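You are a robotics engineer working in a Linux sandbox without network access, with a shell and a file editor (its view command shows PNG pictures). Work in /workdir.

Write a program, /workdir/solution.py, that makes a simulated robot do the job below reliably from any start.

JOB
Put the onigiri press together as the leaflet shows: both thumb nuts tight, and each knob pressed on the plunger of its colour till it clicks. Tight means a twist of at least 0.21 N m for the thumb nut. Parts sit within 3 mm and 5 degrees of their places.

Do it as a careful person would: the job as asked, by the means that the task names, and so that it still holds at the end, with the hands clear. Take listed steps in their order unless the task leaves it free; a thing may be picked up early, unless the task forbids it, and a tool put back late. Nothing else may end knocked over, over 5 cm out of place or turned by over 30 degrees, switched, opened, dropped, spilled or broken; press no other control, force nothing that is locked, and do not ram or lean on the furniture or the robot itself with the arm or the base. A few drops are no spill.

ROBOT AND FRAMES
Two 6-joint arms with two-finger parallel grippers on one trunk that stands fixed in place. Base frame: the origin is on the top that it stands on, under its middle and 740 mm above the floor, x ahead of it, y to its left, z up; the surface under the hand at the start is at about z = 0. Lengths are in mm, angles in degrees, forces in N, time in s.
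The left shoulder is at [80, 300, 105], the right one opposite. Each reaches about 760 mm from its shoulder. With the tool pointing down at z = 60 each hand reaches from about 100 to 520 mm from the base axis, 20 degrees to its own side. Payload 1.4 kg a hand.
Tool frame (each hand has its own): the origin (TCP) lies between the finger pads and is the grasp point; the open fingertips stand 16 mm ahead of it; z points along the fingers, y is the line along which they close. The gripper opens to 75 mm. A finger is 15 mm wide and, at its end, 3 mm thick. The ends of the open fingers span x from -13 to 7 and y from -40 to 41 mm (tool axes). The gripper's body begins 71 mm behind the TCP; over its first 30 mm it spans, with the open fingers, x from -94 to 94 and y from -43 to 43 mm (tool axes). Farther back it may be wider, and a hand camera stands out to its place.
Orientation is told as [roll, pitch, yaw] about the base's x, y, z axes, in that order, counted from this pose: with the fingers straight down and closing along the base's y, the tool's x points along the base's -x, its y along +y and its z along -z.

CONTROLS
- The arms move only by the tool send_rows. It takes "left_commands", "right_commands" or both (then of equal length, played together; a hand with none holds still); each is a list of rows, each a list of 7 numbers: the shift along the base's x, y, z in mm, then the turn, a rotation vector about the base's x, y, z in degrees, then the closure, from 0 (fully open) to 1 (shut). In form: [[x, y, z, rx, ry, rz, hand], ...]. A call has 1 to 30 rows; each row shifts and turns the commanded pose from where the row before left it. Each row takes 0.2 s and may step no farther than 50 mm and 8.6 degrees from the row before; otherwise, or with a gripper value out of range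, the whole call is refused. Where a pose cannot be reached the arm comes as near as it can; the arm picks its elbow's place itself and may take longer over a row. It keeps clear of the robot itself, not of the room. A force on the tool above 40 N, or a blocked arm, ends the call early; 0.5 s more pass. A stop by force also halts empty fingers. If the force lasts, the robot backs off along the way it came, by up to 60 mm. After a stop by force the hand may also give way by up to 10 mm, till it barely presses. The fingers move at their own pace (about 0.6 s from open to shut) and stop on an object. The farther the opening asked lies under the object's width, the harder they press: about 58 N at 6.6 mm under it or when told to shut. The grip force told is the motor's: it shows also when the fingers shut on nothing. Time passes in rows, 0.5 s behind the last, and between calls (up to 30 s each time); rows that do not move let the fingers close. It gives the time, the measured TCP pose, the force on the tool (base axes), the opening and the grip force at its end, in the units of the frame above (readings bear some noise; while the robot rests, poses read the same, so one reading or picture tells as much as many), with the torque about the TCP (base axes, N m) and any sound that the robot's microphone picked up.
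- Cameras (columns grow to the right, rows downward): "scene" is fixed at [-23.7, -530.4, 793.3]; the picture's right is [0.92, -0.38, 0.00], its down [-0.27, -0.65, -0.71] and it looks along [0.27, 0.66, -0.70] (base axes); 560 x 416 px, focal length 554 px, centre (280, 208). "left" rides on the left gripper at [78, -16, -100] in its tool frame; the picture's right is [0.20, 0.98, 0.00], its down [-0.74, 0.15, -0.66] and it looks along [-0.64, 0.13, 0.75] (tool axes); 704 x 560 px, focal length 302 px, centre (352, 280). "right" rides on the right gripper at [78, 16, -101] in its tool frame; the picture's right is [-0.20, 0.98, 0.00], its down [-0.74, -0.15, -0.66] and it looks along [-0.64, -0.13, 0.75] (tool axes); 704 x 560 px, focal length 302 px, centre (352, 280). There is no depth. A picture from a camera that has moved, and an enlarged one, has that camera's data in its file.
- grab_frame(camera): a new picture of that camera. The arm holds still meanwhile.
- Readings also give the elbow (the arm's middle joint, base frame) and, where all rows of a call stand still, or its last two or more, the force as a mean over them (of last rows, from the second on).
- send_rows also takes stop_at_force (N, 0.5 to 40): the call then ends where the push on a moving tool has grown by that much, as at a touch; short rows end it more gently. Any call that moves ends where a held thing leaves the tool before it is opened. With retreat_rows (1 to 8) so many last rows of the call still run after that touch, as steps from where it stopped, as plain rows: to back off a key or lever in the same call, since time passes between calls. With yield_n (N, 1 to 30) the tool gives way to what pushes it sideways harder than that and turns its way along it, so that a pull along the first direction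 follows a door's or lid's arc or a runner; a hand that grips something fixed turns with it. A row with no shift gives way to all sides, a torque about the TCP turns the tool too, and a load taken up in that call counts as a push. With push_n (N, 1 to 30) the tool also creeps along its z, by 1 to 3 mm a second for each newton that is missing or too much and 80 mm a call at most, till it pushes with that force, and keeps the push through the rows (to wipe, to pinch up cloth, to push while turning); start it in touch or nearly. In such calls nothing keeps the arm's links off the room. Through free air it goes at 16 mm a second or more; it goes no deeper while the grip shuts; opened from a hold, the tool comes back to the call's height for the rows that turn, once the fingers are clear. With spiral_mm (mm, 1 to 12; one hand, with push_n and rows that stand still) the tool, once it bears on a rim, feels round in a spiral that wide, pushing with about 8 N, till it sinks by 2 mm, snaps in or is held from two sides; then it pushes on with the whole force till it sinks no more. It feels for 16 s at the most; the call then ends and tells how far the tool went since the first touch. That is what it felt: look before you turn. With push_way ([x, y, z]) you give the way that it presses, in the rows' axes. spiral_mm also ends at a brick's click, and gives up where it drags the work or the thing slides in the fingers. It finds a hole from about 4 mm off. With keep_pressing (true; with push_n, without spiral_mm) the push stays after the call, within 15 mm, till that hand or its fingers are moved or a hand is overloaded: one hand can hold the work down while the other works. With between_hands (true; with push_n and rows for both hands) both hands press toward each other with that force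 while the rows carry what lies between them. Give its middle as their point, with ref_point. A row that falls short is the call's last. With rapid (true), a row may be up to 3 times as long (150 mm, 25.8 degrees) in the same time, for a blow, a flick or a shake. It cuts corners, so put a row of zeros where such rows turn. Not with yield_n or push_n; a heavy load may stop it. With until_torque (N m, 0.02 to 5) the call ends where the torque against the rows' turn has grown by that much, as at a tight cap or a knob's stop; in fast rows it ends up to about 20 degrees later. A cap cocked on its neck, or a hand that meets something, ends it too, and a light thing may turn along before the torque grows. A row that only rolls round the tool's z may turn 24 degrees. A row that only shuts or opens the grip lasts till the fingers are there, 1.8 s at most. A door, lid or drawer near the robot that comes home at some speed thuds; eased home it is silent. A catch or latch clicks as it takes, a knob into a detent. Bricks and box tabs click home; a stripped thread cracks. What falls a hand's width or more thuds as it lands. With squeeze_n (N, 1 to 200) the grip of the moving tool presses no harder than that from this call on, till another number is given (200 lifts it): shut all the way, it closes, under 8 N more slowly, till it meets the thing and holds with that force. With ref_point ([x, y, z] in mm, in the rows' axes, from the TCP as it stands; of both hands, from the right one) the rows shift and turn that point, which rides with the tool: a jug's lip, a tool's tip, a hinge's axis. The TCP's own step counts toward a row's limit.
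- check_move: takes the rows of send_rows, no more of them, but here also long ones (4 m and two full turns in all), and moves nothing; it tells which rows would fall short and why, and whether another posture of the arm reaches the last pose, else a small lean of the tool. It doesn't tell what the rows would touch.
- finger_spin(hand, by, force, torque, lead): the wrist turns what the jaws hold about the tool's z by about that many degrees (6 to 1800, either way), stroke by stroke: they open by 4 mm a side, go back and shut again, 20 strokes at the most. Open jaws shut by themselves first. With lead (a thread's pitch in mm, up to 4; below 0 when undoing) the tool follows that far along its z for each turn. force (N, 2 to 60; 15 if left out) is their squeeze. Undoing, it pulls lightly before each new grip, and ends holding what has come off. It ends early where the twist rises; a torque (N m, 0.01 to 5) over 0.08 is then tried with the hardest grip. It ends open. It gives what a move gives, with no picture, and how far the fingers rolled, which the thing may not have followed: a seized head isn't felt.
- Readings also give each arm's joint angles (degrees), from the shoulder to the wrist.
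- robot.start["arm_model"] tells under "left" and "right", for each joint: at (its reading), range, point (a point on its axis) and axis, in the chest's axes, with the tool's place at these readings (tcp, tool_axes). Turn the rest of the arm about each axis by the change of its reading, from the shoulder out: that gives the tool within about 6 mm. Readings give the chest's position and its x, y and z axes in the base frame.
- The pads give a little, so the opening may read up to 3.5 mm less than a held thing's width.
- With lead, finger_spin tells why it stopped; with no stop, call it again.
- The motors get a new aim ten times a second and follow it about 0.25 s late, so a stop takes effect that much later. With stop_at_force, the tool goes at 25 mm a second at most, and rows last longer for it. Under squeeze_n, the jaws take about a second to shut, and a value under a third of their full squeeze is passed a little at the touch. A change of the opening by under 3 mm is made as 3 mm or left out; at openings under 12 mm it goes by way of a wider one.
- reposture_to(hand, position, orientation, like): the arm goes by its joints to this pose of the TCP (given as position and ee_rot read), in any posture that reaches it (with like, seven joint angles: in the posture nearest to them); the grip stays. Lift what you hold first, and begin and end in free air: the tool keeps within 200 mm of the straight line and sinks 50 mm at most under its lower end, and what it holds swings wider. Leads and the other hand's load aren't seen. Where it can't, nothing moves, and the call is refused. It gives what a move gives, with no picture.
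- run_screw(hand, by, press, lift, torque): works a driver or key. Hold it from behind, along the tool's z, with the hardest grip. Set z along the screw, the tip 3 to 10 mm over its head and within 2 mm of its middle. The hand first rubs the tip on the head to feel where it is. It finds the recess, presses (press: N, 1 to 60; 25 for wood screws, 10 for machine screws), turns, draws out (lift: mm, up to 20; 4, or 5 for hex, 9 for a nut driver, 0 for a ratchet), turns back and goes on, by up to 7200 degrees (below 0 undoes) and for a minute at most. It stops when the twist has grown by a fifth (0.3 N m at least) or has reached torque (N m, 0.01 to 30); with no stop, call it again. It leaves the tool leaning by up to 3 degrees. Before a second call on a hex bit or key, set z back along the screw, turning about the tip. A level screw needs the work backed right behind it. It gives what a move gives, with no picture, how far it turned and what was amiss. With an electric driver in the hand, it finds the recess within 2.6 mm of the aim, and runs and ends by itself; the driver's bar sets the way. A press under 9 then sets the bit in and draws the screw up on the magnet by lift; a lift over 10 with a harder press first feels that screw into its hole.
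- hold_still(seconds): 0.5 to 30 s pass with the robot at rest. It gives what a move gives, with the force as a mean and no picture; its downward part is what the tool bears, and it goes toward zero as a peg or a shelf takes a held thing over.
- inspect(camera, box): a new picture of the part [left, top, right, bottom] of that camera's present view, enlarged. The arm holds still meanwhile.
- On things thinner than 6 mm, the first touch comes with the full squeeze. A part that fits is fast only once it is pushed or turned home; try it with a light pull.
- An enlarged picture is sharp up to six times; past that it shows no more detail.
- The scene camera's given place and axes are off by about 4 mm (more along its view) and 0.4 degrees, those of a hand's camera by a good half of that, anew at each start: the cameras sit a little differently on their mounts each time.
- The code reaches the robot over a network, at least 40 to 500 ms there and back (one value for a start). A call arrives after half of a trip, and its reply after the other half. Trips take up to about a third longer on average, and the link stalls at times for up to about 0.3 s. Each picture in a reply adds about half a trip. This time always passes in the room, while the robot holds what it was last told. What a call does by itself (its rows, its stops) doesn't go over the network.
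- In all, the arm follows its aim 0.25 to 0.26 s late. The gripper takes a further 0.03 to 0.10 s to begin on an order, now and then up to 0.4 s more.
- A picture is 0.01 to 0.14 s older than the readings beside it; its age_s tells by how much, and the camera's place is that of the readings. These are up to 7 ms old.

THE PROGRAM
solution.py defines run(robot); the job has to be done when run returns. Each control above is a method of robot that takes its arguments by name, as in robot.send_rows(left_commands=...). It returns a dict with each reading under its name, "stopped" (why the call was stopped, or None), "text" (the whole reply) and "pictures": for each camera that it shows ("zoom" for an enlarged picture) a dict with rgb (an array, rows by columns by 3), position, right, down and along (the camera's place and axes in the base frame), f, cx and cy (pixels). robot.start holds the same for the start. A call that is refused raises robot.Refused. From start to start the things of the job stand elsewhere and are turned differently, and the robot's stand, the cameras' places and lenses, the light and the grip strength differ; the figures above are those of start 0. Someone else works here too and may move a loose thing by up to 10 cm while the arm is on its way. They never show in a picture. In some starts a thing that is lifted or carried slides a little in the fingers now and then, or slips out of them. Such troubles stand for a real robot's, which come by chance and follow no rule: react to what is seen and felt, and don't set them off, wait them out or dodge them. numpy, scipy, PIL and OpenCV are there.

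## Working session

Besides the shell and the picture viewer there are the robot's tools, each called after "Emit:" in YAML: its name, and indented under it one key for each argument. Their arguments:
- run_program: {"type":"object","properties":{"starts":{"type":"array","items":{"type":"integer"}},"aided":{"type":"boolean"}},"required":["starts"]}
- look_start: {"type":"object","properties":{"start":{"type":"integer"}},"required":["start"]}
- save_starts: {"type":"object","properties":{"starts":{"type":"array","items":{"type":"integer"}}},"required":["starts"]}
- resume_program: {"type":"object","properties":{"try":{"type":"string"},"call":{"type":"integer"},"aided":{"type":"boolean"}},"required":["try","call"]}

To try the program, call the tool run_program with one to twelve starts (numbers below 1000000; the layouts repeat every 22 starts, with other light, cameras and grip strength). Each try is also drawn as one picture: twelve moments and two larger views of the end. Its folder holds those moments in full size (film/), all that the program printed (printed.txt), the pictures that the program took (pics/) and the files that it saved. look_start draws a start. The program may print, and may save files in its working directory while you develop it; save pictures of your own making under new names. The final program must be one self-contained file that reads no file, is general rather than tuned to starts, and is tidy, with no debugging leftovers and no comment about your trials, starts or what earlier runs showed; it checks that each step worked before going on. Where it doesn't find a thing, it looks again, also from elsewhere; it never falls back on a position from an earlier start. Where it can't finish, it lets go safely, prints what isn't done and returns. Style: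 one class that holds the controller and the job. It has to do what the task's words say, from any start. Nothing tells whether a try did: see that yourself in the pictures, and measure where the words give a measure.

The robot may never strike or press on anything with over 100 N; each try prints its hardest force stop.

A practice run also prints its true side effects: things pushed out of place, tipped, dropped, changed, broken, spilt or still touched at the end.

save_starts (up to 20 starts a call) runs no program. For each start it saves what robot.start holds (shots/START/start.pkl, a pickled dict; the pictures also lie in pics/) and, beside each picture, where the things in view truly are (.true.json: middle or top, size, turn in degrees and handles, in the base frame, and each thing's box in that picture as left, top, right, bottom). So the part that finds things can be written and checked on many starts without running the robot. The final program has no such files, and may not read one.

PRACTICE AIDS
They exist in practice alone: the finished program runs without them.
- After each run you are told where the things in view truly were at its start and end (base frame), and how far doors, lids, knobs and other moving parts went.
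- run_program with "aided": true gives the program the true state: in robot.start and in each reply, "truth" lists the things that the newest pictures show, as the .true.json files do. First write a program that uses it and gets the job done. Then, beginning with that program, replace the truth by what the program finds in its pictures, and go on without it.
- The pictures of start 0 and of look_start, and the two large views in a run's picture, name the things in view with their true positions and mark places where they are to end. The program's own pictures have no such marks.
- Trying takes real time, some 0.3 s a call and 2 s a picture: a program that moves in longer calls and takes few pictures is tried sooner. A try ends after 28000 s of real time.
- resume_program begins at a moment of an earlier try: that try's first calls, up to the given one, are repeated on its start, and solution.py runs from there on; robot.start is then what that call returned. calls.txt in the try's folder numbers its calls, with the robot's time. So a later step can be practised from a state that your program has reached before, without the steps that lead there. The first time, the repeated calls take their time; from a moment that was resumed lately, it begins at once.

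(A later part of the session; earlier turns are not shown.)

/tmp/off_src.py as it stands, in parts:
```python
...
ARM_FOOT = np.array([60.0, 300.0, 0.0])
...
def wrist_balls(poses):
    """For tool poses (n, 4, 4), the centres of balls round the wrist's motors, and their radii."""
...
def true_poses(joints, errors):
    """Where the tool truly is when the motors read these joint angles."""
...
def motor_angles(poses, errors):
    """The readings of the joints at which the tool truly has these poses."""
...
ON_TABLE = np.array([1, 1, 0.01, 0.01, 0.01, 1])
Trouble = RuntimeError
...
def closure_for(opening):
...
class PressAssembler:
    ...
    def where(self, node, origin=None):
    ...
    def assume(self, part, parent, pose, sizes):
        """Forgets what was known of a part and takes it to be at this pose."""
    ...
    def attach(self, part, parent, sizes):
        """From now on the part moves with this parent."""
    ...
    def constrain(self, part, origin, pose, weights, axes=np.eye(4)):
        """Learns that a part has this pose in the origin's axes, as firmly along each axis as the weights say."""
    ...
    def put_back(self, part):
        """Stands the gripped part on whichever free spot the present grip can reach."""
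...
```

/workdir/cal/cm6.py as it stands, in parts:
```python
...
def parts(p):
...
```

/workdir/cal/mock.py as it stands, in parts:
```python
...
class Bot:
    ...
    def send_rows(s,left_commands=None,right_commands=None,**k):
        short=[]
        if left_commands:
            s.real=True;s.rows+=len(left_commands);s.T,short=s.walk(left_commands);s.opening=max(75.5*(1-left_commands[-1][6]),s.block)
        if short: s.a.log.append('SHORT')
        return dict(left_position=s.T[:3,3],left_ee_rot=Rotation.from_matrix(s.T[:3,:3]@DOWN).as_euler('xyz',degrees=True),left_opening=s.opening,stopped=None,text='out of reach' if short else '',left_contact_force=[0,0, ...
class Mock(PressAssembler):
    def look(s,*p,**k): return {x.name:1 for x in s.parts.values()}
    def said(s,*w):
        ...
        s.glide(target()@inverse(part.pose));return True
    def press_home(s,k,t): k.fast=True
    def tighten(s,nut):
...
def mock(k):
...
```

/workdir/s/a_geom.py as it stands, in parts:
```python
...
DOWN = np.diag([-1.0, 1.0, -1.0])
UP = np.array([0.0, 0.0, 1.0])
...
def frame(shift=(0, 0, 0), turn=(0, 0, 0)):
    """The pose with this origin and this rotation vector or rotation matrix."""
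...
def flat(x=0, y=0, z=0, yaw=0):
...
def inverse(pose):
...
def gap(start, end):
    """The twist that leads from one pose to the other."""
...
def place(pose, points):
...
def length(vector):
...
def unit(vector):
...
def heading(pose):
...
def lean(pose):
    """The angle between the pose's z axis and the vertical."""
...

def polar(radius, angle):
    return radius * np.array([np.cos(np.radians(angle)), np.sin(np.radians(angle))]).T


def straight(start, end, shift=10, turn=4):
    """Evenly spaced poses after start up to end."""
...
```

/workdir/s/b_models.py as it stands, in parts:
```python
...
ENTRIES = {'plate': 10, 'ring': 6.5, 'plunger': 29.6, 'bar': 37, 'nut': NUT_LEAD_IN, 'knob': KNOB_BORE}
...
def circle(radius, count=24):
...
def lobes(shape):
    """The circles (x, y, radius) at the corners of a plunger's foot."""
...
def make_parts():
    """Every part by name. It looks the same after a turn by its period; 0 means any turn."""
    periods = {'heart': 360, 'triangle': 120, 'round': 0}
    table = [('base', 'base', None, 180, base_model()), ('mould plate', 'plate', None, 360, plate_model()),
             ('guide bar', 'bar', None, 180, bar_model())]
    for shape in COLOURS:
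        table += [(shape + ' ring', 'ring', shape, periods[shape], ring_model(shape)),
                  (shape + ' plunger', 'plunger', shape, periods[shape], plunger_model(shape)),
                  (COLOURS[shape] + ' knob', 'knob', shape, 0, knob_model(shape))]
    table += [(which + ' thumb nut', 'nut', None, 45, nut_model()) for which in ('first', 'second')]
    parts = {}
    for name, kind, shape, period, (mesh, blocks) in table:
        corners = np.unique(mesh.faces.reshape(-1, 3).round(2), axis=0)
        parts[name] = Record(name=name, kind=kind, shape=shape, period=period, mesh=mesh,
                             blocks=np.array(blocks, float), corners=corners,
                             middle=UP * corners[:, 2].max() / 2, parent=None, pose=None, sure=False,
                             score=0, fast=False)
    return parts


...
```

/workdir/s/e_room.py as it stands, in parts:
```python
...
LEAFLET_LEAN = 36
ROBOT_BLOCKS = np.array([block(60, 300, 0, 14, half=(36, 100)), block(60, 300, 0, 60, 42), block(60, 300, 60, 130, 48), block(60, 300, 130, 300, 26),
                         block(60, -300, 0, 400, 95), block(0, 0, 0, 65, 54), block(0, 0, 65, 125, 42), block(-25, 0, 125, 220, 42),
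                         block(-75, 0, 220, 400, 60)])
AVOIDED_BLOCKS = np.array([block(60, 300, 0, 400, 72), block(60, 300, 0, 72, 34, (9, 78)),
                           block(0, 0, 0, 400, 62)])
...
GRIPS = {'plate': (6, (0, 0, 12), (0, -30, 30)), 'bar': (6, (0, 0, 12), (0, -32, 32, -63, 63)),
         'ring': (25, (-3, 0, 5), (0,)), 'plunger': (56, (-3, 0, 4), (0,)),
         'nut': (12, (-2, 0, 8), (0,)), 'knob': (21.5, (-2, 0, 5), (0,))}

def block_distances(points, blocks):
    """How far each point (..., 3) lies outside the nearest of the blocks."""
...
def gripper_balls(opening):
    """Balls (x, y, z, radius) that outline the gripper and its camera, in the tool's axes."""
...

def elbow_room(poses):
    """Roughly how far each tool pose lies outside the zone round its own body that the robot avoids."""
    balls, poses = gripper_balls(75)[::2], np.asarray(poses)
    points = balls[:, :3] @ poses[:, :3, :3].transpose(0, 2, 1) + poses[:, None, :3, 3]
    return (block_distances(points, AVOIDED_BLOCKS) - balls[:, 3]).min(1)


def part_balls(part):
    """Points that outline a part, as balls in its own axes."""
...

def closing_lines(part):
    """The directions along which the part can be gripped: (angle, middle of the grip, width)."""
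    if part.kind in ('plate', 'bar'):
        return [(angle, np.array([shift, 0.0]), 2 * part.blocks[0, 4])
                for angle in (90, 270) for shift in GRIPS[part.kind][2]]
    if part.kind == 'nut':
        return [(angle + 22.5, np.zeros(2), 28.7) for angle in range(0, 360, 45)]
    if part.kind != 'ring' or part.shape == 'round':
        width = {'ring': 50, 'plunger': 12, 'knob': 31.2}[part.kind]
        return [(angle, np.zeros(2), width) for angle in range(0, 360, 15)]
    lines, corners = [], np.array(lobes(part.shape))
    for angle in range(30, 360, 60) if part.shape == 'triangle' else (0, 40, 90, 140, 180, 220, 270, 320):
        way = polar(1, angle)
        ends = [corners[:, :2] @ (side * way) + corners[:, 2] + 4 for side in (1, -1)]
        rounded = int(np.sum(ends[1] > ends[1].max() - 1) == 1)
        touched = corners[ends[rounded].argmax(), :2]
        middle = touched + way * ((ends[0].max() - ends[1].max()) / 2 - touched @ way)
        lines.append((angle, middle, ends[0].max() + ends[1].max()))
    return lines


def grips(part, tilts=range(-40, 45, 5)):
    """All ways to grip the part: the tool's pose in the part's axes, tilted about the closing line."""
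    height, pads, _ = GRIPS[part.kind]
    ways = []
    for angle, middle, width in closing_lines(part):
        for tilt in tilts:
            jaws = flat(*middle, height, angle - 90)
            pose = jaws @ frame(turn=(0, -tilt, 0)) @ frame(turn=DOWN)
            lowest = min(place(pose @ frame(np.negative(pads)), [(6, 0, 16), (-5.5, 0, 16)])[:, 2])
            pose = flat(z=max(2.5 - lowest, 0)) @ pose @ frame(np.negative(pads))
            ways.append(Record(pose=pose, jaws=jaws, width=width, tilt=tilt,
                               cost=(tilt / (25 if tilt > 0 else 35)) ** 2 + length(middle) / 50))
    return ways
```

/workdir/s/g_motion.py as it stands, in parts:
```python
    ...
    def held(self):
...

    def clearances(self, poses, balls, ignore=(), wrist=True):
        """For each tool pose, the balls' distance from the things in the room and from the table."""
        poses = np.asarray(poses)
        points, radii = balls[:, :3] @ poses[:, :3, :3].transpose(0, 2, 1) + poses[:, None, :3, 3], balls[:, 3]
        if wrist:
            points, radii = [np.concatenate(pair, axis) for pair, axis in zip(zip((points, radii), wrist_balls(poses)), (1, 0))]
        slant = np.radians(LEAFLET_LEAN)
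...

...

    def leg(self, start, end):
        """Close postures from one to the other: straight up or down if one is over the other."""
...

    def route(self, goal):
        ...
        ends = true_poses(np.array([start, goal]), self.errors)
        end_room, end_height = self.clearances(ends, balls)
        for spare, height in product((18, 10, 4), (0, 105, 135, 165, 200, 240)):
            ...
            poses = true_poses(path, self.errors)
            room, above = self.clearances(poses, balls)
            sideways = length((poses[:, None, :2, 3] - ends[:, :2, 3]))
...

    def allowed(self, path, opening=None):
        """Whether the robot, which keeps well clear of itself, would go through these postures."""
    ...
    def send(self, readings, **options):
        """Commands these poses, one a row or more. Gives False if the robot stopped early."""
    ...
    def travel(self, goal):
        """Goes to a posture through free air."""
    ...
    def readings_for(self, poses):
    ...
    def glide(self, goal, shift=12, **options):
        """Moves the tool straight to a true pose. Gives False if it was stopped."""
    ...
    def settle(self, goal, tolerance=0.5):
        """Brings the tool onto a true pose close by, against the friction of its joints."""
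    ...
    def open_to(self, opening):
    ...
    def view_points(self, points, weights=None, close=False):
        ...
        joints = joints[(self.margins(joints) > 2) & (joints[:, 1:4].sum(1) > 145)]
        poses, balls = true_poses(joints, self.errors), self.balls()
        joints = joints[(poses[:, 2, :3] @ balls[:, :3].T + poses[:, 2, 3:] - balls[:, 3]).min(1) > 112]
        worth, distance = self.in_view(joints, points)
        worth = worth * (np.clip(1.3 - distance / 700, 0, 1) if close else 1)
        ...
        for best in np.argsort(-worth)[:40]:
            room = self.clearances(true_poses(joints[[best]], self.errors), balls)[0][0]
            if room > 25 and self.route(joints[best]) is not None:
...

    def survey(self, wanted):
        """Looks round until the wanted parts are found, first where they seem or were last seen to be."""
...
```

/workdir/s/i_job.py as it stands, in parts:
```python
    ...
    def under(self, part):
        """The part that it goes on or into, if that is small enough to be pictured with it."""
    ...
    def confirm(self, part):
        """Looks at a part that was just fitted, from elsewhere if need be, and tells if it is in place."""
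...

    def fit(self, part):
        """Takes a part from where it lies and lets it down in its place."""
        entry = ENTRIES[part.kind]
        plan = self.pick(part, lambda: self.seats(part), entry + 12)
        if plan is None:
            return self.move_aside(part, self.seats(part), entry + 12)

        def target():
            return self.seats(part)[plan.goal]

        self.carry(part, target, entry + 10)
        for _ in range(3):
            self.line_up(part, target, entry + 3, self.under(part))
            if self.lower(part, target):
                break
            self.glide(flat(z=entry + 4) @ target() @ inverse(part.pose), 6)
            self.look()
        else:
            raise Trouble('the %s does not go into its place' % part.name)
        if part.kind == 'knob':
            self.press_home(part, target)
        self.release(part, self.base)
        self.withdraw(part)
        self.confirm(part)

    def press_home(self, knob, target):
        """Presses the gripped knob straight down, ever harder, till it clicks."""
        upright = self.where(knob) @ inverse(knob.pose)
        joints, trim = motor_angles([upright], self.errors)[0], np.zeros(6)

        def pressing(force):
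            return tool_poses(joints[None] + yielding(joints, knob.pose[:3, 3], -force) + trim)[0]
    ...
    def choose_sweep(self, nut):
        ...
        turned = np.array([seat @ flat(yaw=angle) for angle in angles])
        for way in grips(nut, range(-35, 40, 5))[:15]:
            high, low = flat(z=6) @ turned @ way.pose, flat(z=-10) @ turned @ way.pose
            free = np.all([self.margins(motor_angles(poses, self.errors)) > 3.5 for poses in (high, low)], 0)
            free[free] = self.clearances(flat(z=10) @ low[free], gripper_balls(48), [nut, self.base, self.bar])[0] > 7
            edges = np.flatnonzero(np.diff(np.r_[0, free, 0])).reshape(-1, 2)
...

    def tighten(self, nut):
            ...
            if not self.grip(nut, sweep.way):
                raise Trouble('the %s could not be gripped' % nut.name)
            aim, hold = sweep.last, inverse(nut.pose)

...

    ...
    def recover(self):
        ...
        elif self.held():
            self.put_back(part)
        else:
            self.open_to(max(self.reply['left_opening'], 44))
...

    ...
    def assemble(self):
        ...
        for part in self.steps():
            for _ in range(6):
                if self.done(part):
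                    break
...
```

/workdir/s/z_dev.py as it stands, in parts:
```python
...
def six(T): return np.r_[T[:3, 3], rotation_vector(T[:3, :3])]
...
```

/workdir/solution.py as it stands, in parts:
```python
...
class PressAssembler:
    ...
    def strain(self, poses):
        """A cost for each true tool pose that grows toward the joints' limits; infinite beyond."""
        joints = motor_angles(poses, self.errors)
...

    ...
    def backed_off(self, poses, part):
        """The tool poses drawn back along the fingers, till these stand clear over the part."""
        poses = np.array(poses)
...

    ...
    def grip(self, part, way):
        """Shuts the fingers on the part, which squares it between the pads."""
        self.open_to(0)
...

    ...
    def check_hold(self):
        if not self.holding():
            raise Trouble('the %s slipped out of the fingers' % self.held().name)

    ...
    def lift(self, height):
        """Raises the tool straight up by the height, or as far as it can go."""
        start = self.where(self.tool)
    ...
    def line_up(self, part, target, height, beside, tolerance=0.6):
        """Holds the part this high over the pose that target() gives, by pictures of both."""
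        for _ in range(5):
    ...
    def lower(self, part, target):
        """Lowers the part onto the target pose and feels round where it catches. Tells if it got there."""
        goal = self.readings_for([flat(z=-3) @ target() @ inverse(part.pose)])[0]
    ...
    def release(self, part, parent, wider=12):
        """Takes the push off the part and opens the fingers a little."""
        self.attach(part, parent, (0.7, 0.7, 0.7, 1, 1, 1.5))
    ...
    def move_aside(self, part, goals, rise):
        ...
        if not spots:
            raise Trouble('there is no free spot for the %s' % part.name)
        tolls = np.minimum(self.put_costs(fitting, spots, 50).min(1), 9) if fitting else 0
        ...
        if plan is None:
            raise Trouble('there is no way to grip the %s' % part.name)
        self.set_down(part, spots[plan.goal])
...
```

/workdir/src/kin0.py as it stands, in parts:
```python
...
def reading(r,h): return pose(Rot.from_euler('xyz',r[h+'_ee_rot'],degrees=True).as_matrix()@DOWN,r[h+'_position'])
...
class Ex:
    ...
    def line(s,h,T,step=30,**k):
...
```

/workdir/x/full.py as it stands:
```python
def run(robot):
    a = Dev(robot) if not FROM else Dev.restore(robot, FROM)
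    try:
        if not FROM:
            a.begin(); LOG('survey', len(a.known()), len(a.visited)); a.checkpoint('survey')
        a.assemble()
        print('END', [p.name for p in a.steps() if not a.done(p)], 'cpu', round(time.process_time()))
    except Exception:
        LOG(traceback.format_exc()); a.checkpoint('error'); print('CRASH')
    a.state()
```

```bash
cd /workdir; cp -r s s_bak1
python3 - <<'E'
s=open('s/e_room.py').read()
i=s.index('def closing_lines(part):')
s=s[:i]+'''def closing_lines(part):
    """The lines across the part: the jaws' axes (y closes), the width, and how far the contacts are offset."""
    height, _, shifts = GRIPS[part.kind]
    if part.kind in ('plate', 'bar'):
        return [(flat(shift, 0, height, yaw), 2 * part.blocks[0, 4], 0) for yaw in (0, 180) for shift in shifts]
    if part.kind == 'ring':
        corners, yaws = np.add(lobes(part.shape), [0, 0, 4]), range(0, 360, 10 if part.period else 15)
    elif part.kind == 'nut':
        corners, yaws = np.c_[circle(15.5, 8), np.zeros(8)], np.arange(22.5, 380, 15)
    else:
        corners, yaws = np.array([(0, 0, part.blocks[-1, 6])]), range(0, 360, 15)
    lines = []
    for yaw in yaws:
        along, across = polar(1, yaw), polar(1, yaw + 90)
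        reaches = [corners[:, :2] @ (side * across) + corners[:, 2] for side in (1, -1)]
        touches = [corners[reach > reach.max() - 0.3, :2] @ along for reach in reaches]
        low, high = max(map(min, touches)), min(map(max, touches))
        middle = along * (low + high) / 2 + across * (reaches[0].max() - reaches[1].max()) / 2
        if low - high < 8:
            lines.append((flat(*middle, height, yaw), reaches[0].max() + reaches[1].max(), max(low - high, 0)))
    if part.kind in ('nut', 'knob'):
        lines += [(frame(part.middle, (turn, 0, 0)), 2 * part.middle[2], 0) for turn in (90, -90)]
    return lines


def grips(part):
    """All ways to grip the part, as arrays: the tool's pose in the part's axes, tilted about the closing line."""
    pads, rows = np.array(GRIPS[part.kind][1], float), []
    lines = closing_lines(part)
    for tilt, shallow in product(range(-180, 180, 5), (False, True)):
        if shallow and (abs(tilt) < 35 or pads[2] > 10):
            continue
        tool = frame(turn=(0, -tilt, 0)) @ frame(turn=DOWN) @ frame((0, 0, -12) if shallow else -pads)
        tips = place(tool, [(6, 0, 16), (-5.5, 0, 16)])[:, 2].min() + GRIPS[part.kind][0]
        tool = flat(z=max(2.5 - tips, 0) * (abs(tilt) < 60)) @ tool
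        for jaws, width, skew in lines:
            square = part.period > 0 and skew < 0.3 and jaws[2, 2] > 0.5
            cost = length(jaws[:2, 3]) / 50 + skew / 3 + shallow
            rows.append((jaws @ tool, jaws, width, tilt if jaws[2, 2] > 0.5 else 180, square, cost))
    return Record(**dict(zip(('pose', 'jaws', 'width', 'tilt', 'square', 'cost'), map(np.array, zip(*rows)))))


def chosen(ways, index):
    """One of the ways, or some of them."""
    return Record(**{key: values[index] for key, values in vars(ways).items()})
'''
open('s/e_room.py','w').write(s)
def sub(f,a,b):
    s=open(f).read(); assert s.count(a)==1,(f,a,s.count(a)); open(f,'w').write(s.replace(a,b))
sub('s/e_room.py',"""'ring': (25, (-3, 0, 5), (0,)), 'plunger': (56, (-3, 0, 4), (0,)),
         'nut': (12, (-2, 0, 8), (0,)), 'knob': (21.5, (-2, 0, 5), (0,))}""","""'ring': (25, (-3, 0, 5), ()), 'plunger': (56, (-3, 0, 4), ()),
         'nut': (12, (-2, 0, 8), ()), 'knob': (21.5, (-2, 0, 5), ())}""")
sub('s/e_room.py','''def elbow_room(poses):''','''def spread_out(poses, points):
    """The points (m, 3) placed by each of the poses (n, 4, 4)."""
    poses = np.asarray(poses)
    return points @ poses[:, :3, :3].transpose(0, 2, 1) + poses[:, None, :3, 3]


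def lowest(poses, balls):
    """For each pose, the height of the lowest of the balls."""
    return (spread_out(poses, balls[:, :3])[..., 2] - balls[:, 3]).min(1)


def elbow_room(poses):''')
sub('s/e_room.py',"""    balls, poses = gripper_balls(75)[::2], np.asarray(poses)
    points = balls[:, :3] @ poses[:, :3, :3].transpose(0, 2, 1) + poses[:, None, :3, 3]
    return (block_distances(points, AVOIDED_BLOCKS) - balls[:, 3]).min(1)
""","""    balls = gripper_balls(75)[::2]
    return (block_distances(spread_out(poses, balls[:, :3]), AVOIDED_BLOCKS) - balls[:, 3]).min(1)
""")
g='s/g_motion.py'
s=open(g).read()
i=s.index('    def clearances(');j=s.index('    def leg(')
s=s[:i]+'''    def distances(self, points, ignore=()):
        """How far each point (..., 3) lies from the things in the room, the table aside."""
        slant = np.radians(LEAFLET_LEAN)
        distances = (self.leaflet - points[..., 0]) * np.cos(slant) + points[..., 2] * np.sin(slant)
        near = points[..., 0] < 190
        distances[near] = np.minimum(distances[near], block_distances(points[near], ROBOT_BLOCKS))
        for part in self.parts.values():
            if part.pose is None or part.parent is self.tool or any(part is other for other in ignore):
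                continue
            local = place(inverse(self.where(part)), points)
            near = (abs(local - part.middle) < abs(part.corners - part.middle).max(0) + 70).all(-1)
            distances[near] = np.minimum(distances[near], block_distances(local[near], part.blocks))
        return distances

    def clearances(self, poses, balls, ignore=()):
        """For each tool pose, how far the balls and the wrist stay from the things in the room."""
        wrist, radii = wrist_balls(np.asarray(poses))
        points = np.concatenate([spread_out(poses, balls[:, :3]), wrist], 1)
        return (self.distances(points, ignore) - np.r_[balls[:, 3], radii]).min(1)

    def raised(self, pose, height, balls, spare=18):
        """A posture above the pose with all balls over that height, leaning outward if it must."""
        outward = unit((pose[:3, 3] - ARM_FOOT) * [1, 1, 0])
        changes = sorted(product(range(-24, 64, 4), (0, -30, 30, 60, 100, -70, -120)), key=lambda pair: np.abs(pair).sum())
        options = np.array([frame(pose[:3, 3] + slide * outward, frame(turn=tilt * np.cross(outward, UP))[:3, :3] @ pose[:3, :3])
                            for tilt, slide in changes])
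        options[:, 2, 3] += np.maximum(height - lowest(options, balls), 0)
        joints = motor_angles(options, self.errors)
        reachable = np.flatnonzero(self.margins(joints) > 1.5)
        for batch in np.array_split(reachable, [4, 20]):
            fine = (elbow_room(options[batch]) > spare - 10) & (self.clearances(options[batch], balls) > spare + 1)
            if fine.any():
                return joints[batch[fine.argmax()]]
        return None

'''+s[j:]
open(g,'w').write(s)
sub(g,"end_room, end_height = self.clearances(ends, balls)","end_room, end_height = self.clearances(ends, balls), lowest(ends, balls)")
sub(g,"room, above = self.clearances(poses, balls)","room, above = self.clearances(poses, balls), lowest(poses, balls)")
sub(g,"""        poses, balls = true_poses(joints, self.errors), self.balls()
        joints = joints[(poses[:, 2, :3] @ balls[:, :3].T + poses[:, 2, 3:] - balls[:, 3]).min(1) > 112]
""","""        balls = self.balls()
        joints = joints[lowest(true_poses(joints, self.errors), balls) > 112]
""")
sub(g,"self.errors), balls)[0][0]","self.errors), balls)[0]")
E
cat > s/h_handle.py <<'E'

    # ------------------------------------------------------------ choosing a grip

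    def strain(self, poses):
        """A cost for each true tool pose that grows toward the joints' limits; infinite beyond."""
        joints = motor_angles(poses, self.errors)
        margins = self.margins(joints)
        return np.where(margins > 1.5, np.exp(-np.maximum(margins, 0) / 5) + abs(joints[:, 5]) / 900, np.inf)

    def stroke_costs(self, poses, rise):
        """The cost of moving the tool between each pose (..., 4, 4) and the one that far above it."""
        costs = np.full(poses.shape[:-2], np.inf)
        downward = poses[..., 2, 2] < -0.5
        if downward.any():
            low = poses[downward]
            costs[downward] = self.strain(low) + self.strain(flat(z=rise) @ low) + 3 * (1 + low[:, 2, 2])
        return costs

    def seat_costs(self, part, holds):
        """For each of the part's seats and each pose of the tool on the part, the cost of fitting it."""
        return self.stroke_costs(np.array(self.seats(part))[:, None] @ holds, ENTRIES[part.kind] + 12)

    def backed_off(self, poses, part, spare=14):
        """The tool poses drawn back along the fingers, till these stand clear over the part."""
        poses = np.array(poses)
        top = place(self.where(part), part.corners)[:, 2].max()
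        tips = poses[..., 2, 3] + 16 * poses[..., 2, 2]
        back = np.maximum(top + spare - tips, 0) / np.minimum(poses[..., 2, 2], -0.5)
        poses[..., :3, 3] += poses[..., :3, 2] * back[..., None]
        return poses

    def gripper_room(self, poses, opening, part):
        """For each pose, how far the empty gripper stays from the table and from all things but this part."""
        balls = gripper_balls(opening)
        room = np.minimum(self.clearances(poses, balls, [part]), lowest(poses, balls[balls[:, 3] > 0]))
        return np.where(lowest(poses, balls) > 0.5, room, -1)

    def room_along(self, start, end, opening, part):
        return self.gripper_room([start] + straight(start, end, 15), opening, part).min()

    def put_room(self, part, pose, width):
        """The room for lowering the part till the tool has this pose, and for letting go."""
        return self.room_along(flat(z=ENTRIES[part.kind] + 12) @ pose, pose, width + 8, part) + 2

    def detour_costs(self, ways):
        """The cost of grips that can't seat the part but stand it up, lay it on its side, or only move it."""
        return np.select([abs(ways.tilt - 7) < 58, abs(ways.tilt - 7) < 146], [9, 16], 23) + abs(ways.tilt) / 40

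    def choose_grip(self, part):
        """The easiest grip that takes the part, if possible one that can also fit it."""
        ways = grips(part)
        ways = chosen(ways, np.isfinite(self.stroke_costs(self.where(part) @ ways.pose, 8)))
        picks = self.where(part) @ ways.pose
        hovers = self.backed_off(picks, part)
        if not len(picks):
            return None
        costs = (np.r_[self.seat_costs(part, ways.pose), self.detour_costs(ways)[None]] + ways.cost
                 + self.stroke_costs(picks, 8) + self.strain(hovers)
                 + np.maximum(10 - np.minimum(elbow_room(picks), elbow_room(hovers)), 0) / 6)
        seats, best, approaches = self.seats(part), None, {}
        for goal, i in zip(*np.unravel_index(np.argsort(costs, axis=None), costs.shape)):
            if costs[goal, i] >= (best.cost if best else np.inf):
                break
            way = chosen(ways, i)
            if i not in approaches:
                approaches[i] = self.approach(part, way, hovers[i], picks[i])
            opening, squeeze = approaches[i]
            if goal < len(seats) and costs[goal, i] + squeeze < (best.cost if best else np.inf):
                room = self.put_room(part, seats[goal] @ way.pose, way.width)
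                squeeze = max(squeeze, (14 - room) / 5) if room > 4 else np.inf
            if costs[goal, i] + squeeze < (best.cost if best else np.inf):
                stroke = [hovers[i], picks[i] @ frame((0, 0, 1.5)), flat(z=8) @ picks[i]]
                if self.allowed(motor_angles(stroke, self.errors), opening):
                    best = Record(way=way, opening=opening, cost=costs[goal, i] + squeeze)
                else:
                    approaches[i] = opening, np.inf
        return best

    def approach(self, part, way, hover, pose):
        """The best opening for coming down on the part, and a cost for the lack of room."""
        balls = gripper_balls(way.width + 6)
        if (block_distances(place(way.pose, balls[:, :3]), part.blocks) - balls[:, 3]).min() < 1:
            return 0, np.inf
        best = 0, np.inf
        for wider, cost in ((6, 1.5), (12, 0.4), (24, 0)):
            opening = min(way.width + wider, 75)
            room = self.room_along(hover, pose, opening, part)
            if room < 0.5:
                break
            cost += max(14 - room, 0) / 5 + max(4 - room, 0)
            best = min(best, (opening, cost), key=lambda option: option[1])
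        return best

    def choose_seat(self, part):
        """Which of its seats the gripped part can be lowered onto, if any."""
        hold, seats = inverse(part.pose), self.seats(part)
        costs = self.seat_costs(part, hold[None])[:, 0]
        for i in np.flatnonzero(np.isfinite(costs)):
            room = self.put_room(part, seats[i] @ hold, self.width)
            costs[i] += max(14 - room, 0) / 5 if room > 2.5 else np.inf
        return costs.argmin() if np.isfinite(costs.min()) else None

    def free_spots(self, part):
        """Some roomy spots on the table, in easy reach and within the area where the parts lay."""
        spots = np.array([(x, y, 5) for x in range(120, 540, 15) for y in range(-200, 760, 15)
                          if cv2.pointPolygonTest(self.work_area, (x, y), True) > -5], float)
        room = self.distances(spots, [part])
        worth = np.minimum(room, 70) - abs(length(spots - ARM_FOOT) - 290) / 10
        found = []
        for spot in spots[np.argsort(-worth)]:
            if len(found) < 10 and all(length(spot - other) > 45 for other in found):
                found.append(spot * [1, 1, 0])
        return np.array(found)

    def choose_rest(self, part):
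        """A pose on the table for the gripped part, as upright as the grip allows and handy for the next."""
        ways = grips(part)
        ways = chosen(ways, (ways.tilt % 10 == 0) & (ways.cost < 1.5))
        fitting = self.seat_costs(part, ways.pose)
        for i in np.flatnonzero(np.isfinite(fitting.min(0))):
            pose = self.seats(part)[fitting[:, i].argmin()] @ ways.pose[i]
            fitting[:, i] += 0 if self.gripper_room([pose], ways.width[i] + 8, part)[0] > 4 else np.inf
        onward = np.minimum(fitting.min(0), self.detour_costs(ways)) + ways.cost
        balls, outline, options = gripper_balls(self.width + 12), part_balls(part), []
        for tilt in range(-54, 56, 3):
            tool = frame(turn=(0, -tilt, 0)) @ frame(turn=DOWN)
            tool[:3, 3] = -place(tool @ part.pose, part.middle) * [1, 1, 0] - UP * lowest([tool @ part.pose], outline)
            slant = lean(tool @ part.pose)
            sideways = 76 < slant < 108 and part.kind not in ('plate', 'bar')
            if (slant < 22 or sideways) and lowest([tool], balls[balls[:, 3] > 0]) > 3 and lowest([tool], balls) > 0:
                options.append((abs(slant - 90 * sideways) / 6 + (tilt / 35) ** 2 + 20 * sideways, tool))
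        if not options:
            return None
        tool = min(options, key=lambda option: option[0])[1]
        puts = np.array([flat(*spot, yaw) @ tool for spot in self.free_spots(part) for yaw in range(0, 360, 15)])
        costs = self.stroke_costs(puts, 15)
        for i in np.flatnonzero(np.isfinite(costs)):
            room = min(self.gripper_room(puts[[i]], self.width + 24, part)[0],
                       self.distances(place(puts[i] @ part.pose, outline[:, :3]), [part]).min() - 6)
            costs[i] += max(25 - room, 0) / 5 + max(20 - elbow_room(puts[[i]])[0], 0) if room > 3 else np.inf
        for i in np.argsort(costs)[:60]:
            if np.isfinite(costs[i]):
                picks = settled(puts[i] @ part.pose) @ ways.pose
                clear = lowest(picks, balls[balls[:, 3] > 0][::3]) > 3
                costs[i] += np.min(self.stroke_costs(picks[clear], 25) + onward[clear], initial=40) - 50
        return puts[costs.argmin()] @ part.pose if np.isfinite(costs.min()) else None

    # ------------------------------------------------------------ picking

    def pick(self, part):
        """Finds the part and grips it."""
        for _ in range(8):
            self.find(part)
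            plan, planned_at = self.choose_grip(part), self.where(part)
            if plan is None:
                raise Trouble('there is no way to grip the %s' % part.name)
            self.said('plan', part.name, plan.way.tilt, plan.opening, plan.cost)

            def unmoved():
                shift = gap(planned_at, self.where(part))
                return part.sure and length(shift[:3]) < 6 and length(shift[3:6 if part.period else 5]) < 8

            def grip_pose():
                return self.where(part) @ plan.way.pose

            self.closure = closure_for(plan.opening)
            above = self.raised(self.backed_off(grip_pose(), part), 105, self.balls(plan.opening))
            if above is not None:
                self.travel(above)
                self.look()
            if not unmoved():
                continue
            self.travel(motor_angles([self.backed_off(grip_pose(), part)], self.errors)[0])
            if part.name not in self.look(part) and part.name not in self.look():
                self.lose(part)
            if not unmoved() or self.room_along(self.where(self.tool), grip_pose(), plan.opening, part) < -1:
                continue
            if plan.opening < plan.way.width + 20:
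                self.settle(self.backed_off(grip_pose(), part, 5))
                self.look(part)
            if self.glide(grip_pose(), stop_at_force=14) or length(gap(self.where(self.tool), grip_pose())[:3]) < 3:
                self.settle(grip_pose(), 0.9)
                if self.grip(part, plan.way):
                    return
            self.open_to(plan.opening)
            self.glide(self.backed_off(self.where(self.tool), part))
            self.lose(part)
        raise Trouble('the %s could not be gripped' % part.name)

    def grip(self, part, way):
        """Shuts the fingers on the part, which squares it between the pads."""
        self.open_to(0)
        self.said('grip', part.name, self.reply['left_opening'], way.width)
        if abs(self.reply['left_opening'] - way.width + 1) > 4:
            return False
        self.attach(part, self.tool, (0.4, 3, 0.4, 2, 0.7, 3))
        self.constrain(part, self.tool, inverse(way.pose), [0, 16, 0, 6, 0, 6 * way.square], way.jaws)
        self.width = self.reply['left_opening']
        return True

    def holding(self):
        return self.reply['left_opening'] > max(self.width - 9, 4)

    def check_hold(self):
        if not self.holding():
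            raise Trouble('the %s slipped out of the fingers' % self.held().name)

    def lose(self, part):
        """Takes the part to be missing. Unless it stood on the table, it may now lie anyhow."""
        pose = self.where(part)
        part.fallen = part.fallen or lean(pose) > 3 or pose[2, 3] > 4
        self.assume(part, None, flat(*pose[:2, 3], yaw=heading(pose)), 5 * ON_TABLE)
        part.sure, part.score = False, 0

    # ------------------------------------------------------------ placing

    def lift(self, height):
        """Raises the tool straight up by the height, or as far as it can go."""
        start = self.where(self.tool)
        poses = [flat(z=z) @ start for z in np.arange(1, height + 1)]
        reach = np.cumprod(self.margins(motor_angles(poses, self.errors)) > 0.7).sum()
        if reach:
            self.glide(poses[reach - 1], 8)

    def carry(self, part, pose):
        """Brings the gripped part to this pose."""
        self.travel(motor_angles([pose @ inverse(part.pose)], self.errors)[0])
        self.check_hold()

    def line_up(self, part, target, height, tolerance=0.6):
        """Holds the part this high over the pose that target() gives, by pictures of both."""
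        for _ in range(5):
            self.settle(flat(z=height) @ target() @ inverse(part.pose), tolerance)
            self.check_hold()
            self.look(part, *self.under(part))
            miss = gap(flat(z=height) @ target(), self.where(part))
            self.said('line_up', part.name, height, miss, 'hand', six(part.pose))
            if length(miss[:2]) < 1.3 * tolerance and length(miss[3:]) < 2 * tolerance:
                return

    def lower(self, part, target, radii=(0, 2.5, 4, 0)):
        """Lowers the part onto the target pose and feels round where it catches. Tells if it got there."""
        goal = self.readings_for([flat(z=-3) @ target() @ inverse(part.pose)])[0]
        goal = frame((self.command - self.tool.reading)[:3, 3] * [1, 1, 0]) @ goal
        for radius in radii:
            if radius:
                caught = flat(z=self.tool.reading[2, 3] - goal[2, 3] - 6) @ goal
                self.send([frame(caught[:3, 3] + [*polar(radius, angle), 0],
                                 flat(yaw=radius / 3 * np.sin(np.radians(2.5 * angle)))[:3, :3] @ goal[:3, :3])
                           for angle in range(0, 721, 45)])
                self.check_hold()
            self.send(straight(self.command, goal, 4), stop_at_force=10)
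            self.check_hold()
            miss = (self.where(part) - target())[2, 3]
            self.said('lowered', gap(target(), self.where(part)), self.reply['left_contact_force'], self.reply['stopped'])
            if miss < 2.2:
                return True
        return False

    def release(self, part, parent, wider=12):
        """Takes the push off the part and opens the fingers a little."""
        self.attach(part, parent, (0.7, 0.7, 0.7, 1, 1, 1.5))
        push = gap(self.tool.reading, self.command)
        if length(push[:3]) > 4 or length(push[3:]) > 2:
            self.send(straight(self.command, self.tool.reading))
        self.open_to(min(self.width + wider, 75))

    def withdraw(self, part):
        self.lift(max(place(self.where(part), part.corners)[:, 2].max() + 28 - self.where(self.tool)[2, 3], 10))

    def put_down(self, part):
        """Sets the gripped part on a free spot of the table."""
        rest = self.choose_rest(part)
        if rest is None:
            raise Trouble('there is no free spot for the %s' % part.name)
        self.said('put_down', part.name, six(rest), lean(rest))
        self.carry(part, flat(z=12) @ rest)
        self.look()
        self.settle(flat(z=6) @ rest @ inverse(part.pose), 1.5)
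        self.lower(part, lambda: rest, [0])
        self.release(part, None)
        self.assume(part, None, settled(part.pose), 3 * ON_TABLE)
        self.withdraw(part)
        part.fallen = lean(part.pose) > 45
        fit = self.look(part).get(part.name)
        if part.fallen or not (fit and fit.good):
            part.fallen = True
            self.lose(part)
E
python3 - <<'E'
def sub(f,a,b):
    s=open(f).read(); assert s.count(a)==1,(f,a,s.count(a)); open(f,'w').write(s.replace(a,b))
sub('s/a_geom.py','''def polar(''','''def settled(pose):
    """Where a part that is let go on the table comes to rest: upright, unless it leans far over."""
    if lean(pose) > 45:
        return pose
    upright = frame(turn=lean(pose) * unit(np.cross(pose[:3, 2], UP))) @ pose
    return flat(*pose[:2, 3], yaw=heading(upright))


def polar(''')
sub('s/b_models.py',"score=0, fast=False)","score=0, fast=False, fallen=False, colours=0, seen=0)")
j='s/i_job.py'
s=open(j).read()
i=s.index('    def fit(self, part):');k=s.index('    def press_home')
s=s[:i]+'''    def fit(self, part):
        """Takes a part from where it lies and lets it down in its place, or sets it down for a better grip."""
        if self.held() is not part:
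            self.pick(part)
            self.lift(25)
            self.check_hold()
            self.look(part)
        entry, seat = ENTRIES[part.kind], self.choose_seat(part)
        if seat is None:
            return self.put_down(part)

        def target():
            return self.seats(part)[seat]

        self.carry(part, flat(z=entry + 10) @ target())
        self.look()
        for _ in range(3):
            self.line_up(part, target, entry + 3)
            if self.lower(part, target):
                break
            self.glide(flat(z=entry + 4) @ target() @ inverse(part.pose), 6)
            self.look()
        else:
            raise Trouble('the %s does not go into its place' % part.name)
        if part.kind == 'knob':
            self.press_home(part, target)
        self.release(part, self.base)
        self.withdraw(part)
        self.confirm(part)

'''+s[k:]
open(j,'w').write(s)
sub(j,"""        for way in grips(nut, range(-35, 40, 5))[:15]:
""","""        ways = grips(nut)
        for way in [chosen(ways, np.argmax(ways.square & (ways.tilt == tilt))) for tilt in range(-35, 40, 5)]:
""")
sub(j,"[nut, self.base, self.bar])[0] > 7","[nut, self.base, self.bar]) > 7")
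sub(j,"            self.put_back(part)\n","            self.put_down(part)\n")
sub(j,"for _ in range(6):\n                if self.done","for _ in range(10):\n                if self.done")
open('s/g_motion.py','a').write('''
    def find(self, part):
        if not self.survey([part]):
            raise Trouble('the %s is not to be found' % part.name)
''')
E
cd cal; python3 mock.py 1 3 | cut -c1-400
```

```text
Traceback (most recent call last):
  File "/workdir/cal/mock.py", line 57, in <module>
    t0=time.time();a=mock(k);a.assemble()
                             ~~~~~~~~~~^^
  File "/tmp/off_src.py", line 1831, in assemble
    self.step(part)
    ~~~~~~~~~^^^^^^
  File "/tmp/off_src.py", line 1819, in step
    self.fit(part)
    ~~~~~~~~^^^^^^
  File "/tmp/off_src.py", line 1663, in fit
    return self.put_down(part)
           ~~~~~~~~~~~~~^^^^^^
  File "/tmp/off_src.py", line 1576, in put_down
    self.lower(part, lambda: rest, [0])
    ~~~~~~~~~~^^^^^^^^^^^^^^^^^^^^^^^^^
TypeError: Mock.lower() takes 3 positional arguments but 4 were given
```

```bash
cd /workdir && wc -l s/*.py && cat build.sh go.sh lg.sh sm.sh
```

```text
   98 s/a_geom.py
  187 s/b_models.py
  259 s/c_vision.py
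  101 s/d_arm.py
  113 s/e_room.py
  266 s/f_belief.py
  272 s/g_motion.py
  288 s/h_handle.py
  253 s/i_job.py
   57 s/z_dev.py
 1894 total
#!/bin/bash
# ./build.sh x/foo.py -> dev build with that script ; ./build.sh -> final build
cd /workdir
if [ -n "$1" ]; then cat s/[a-x]_*.py s/z_dev.py $1 > solution.py; else cat s/[a-y]_*.py > solution.py; fi
python3 -m py_compile solution.py && wc -l solution.py
#!/bin/bash
# ./go.sh [RUN/checkpoint] -> dev build of the full job
cd /workdir; ./build.sh x/full.py >/dev/null; echo "FROM = '$1'" >> solution.py
[ -n "$1" ] && grep "CHECKPOINT ${1#*/} " runs/${1%/*}/log.txt | tail -1
#!/bin/bash
# ./lg.sh [run] : brief log
cd /workdir; d=${1:+runs/$1}; d=${d:-$(ls -d runs/*/ | tail -1)}; echo $d; grep -v -e " look x" -e "] grip " -e "] lag " -e CHECKP -e "]     " -e " t0] DONE" $d/log.txt | cut -c1-250
#!/bin/bash
# ./sm.sh N : summary of the last N runs
cd /workdir; for d in $(ls -d runs/*/ | tail -$1); do echo "== $d $(grep -c DONE $d/log.txt) done, $(grep -E 'DONE|FAILED' $d/log.txt | tail -1)"; grep -E -e "MISHAP|FAILED|Error|survey [0-9]|   < " $d/log.txt | grep -v -e "heard: snap$" -e "torque grew" | cut -c1-${2:-220} | head -${3:-14}; done
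```

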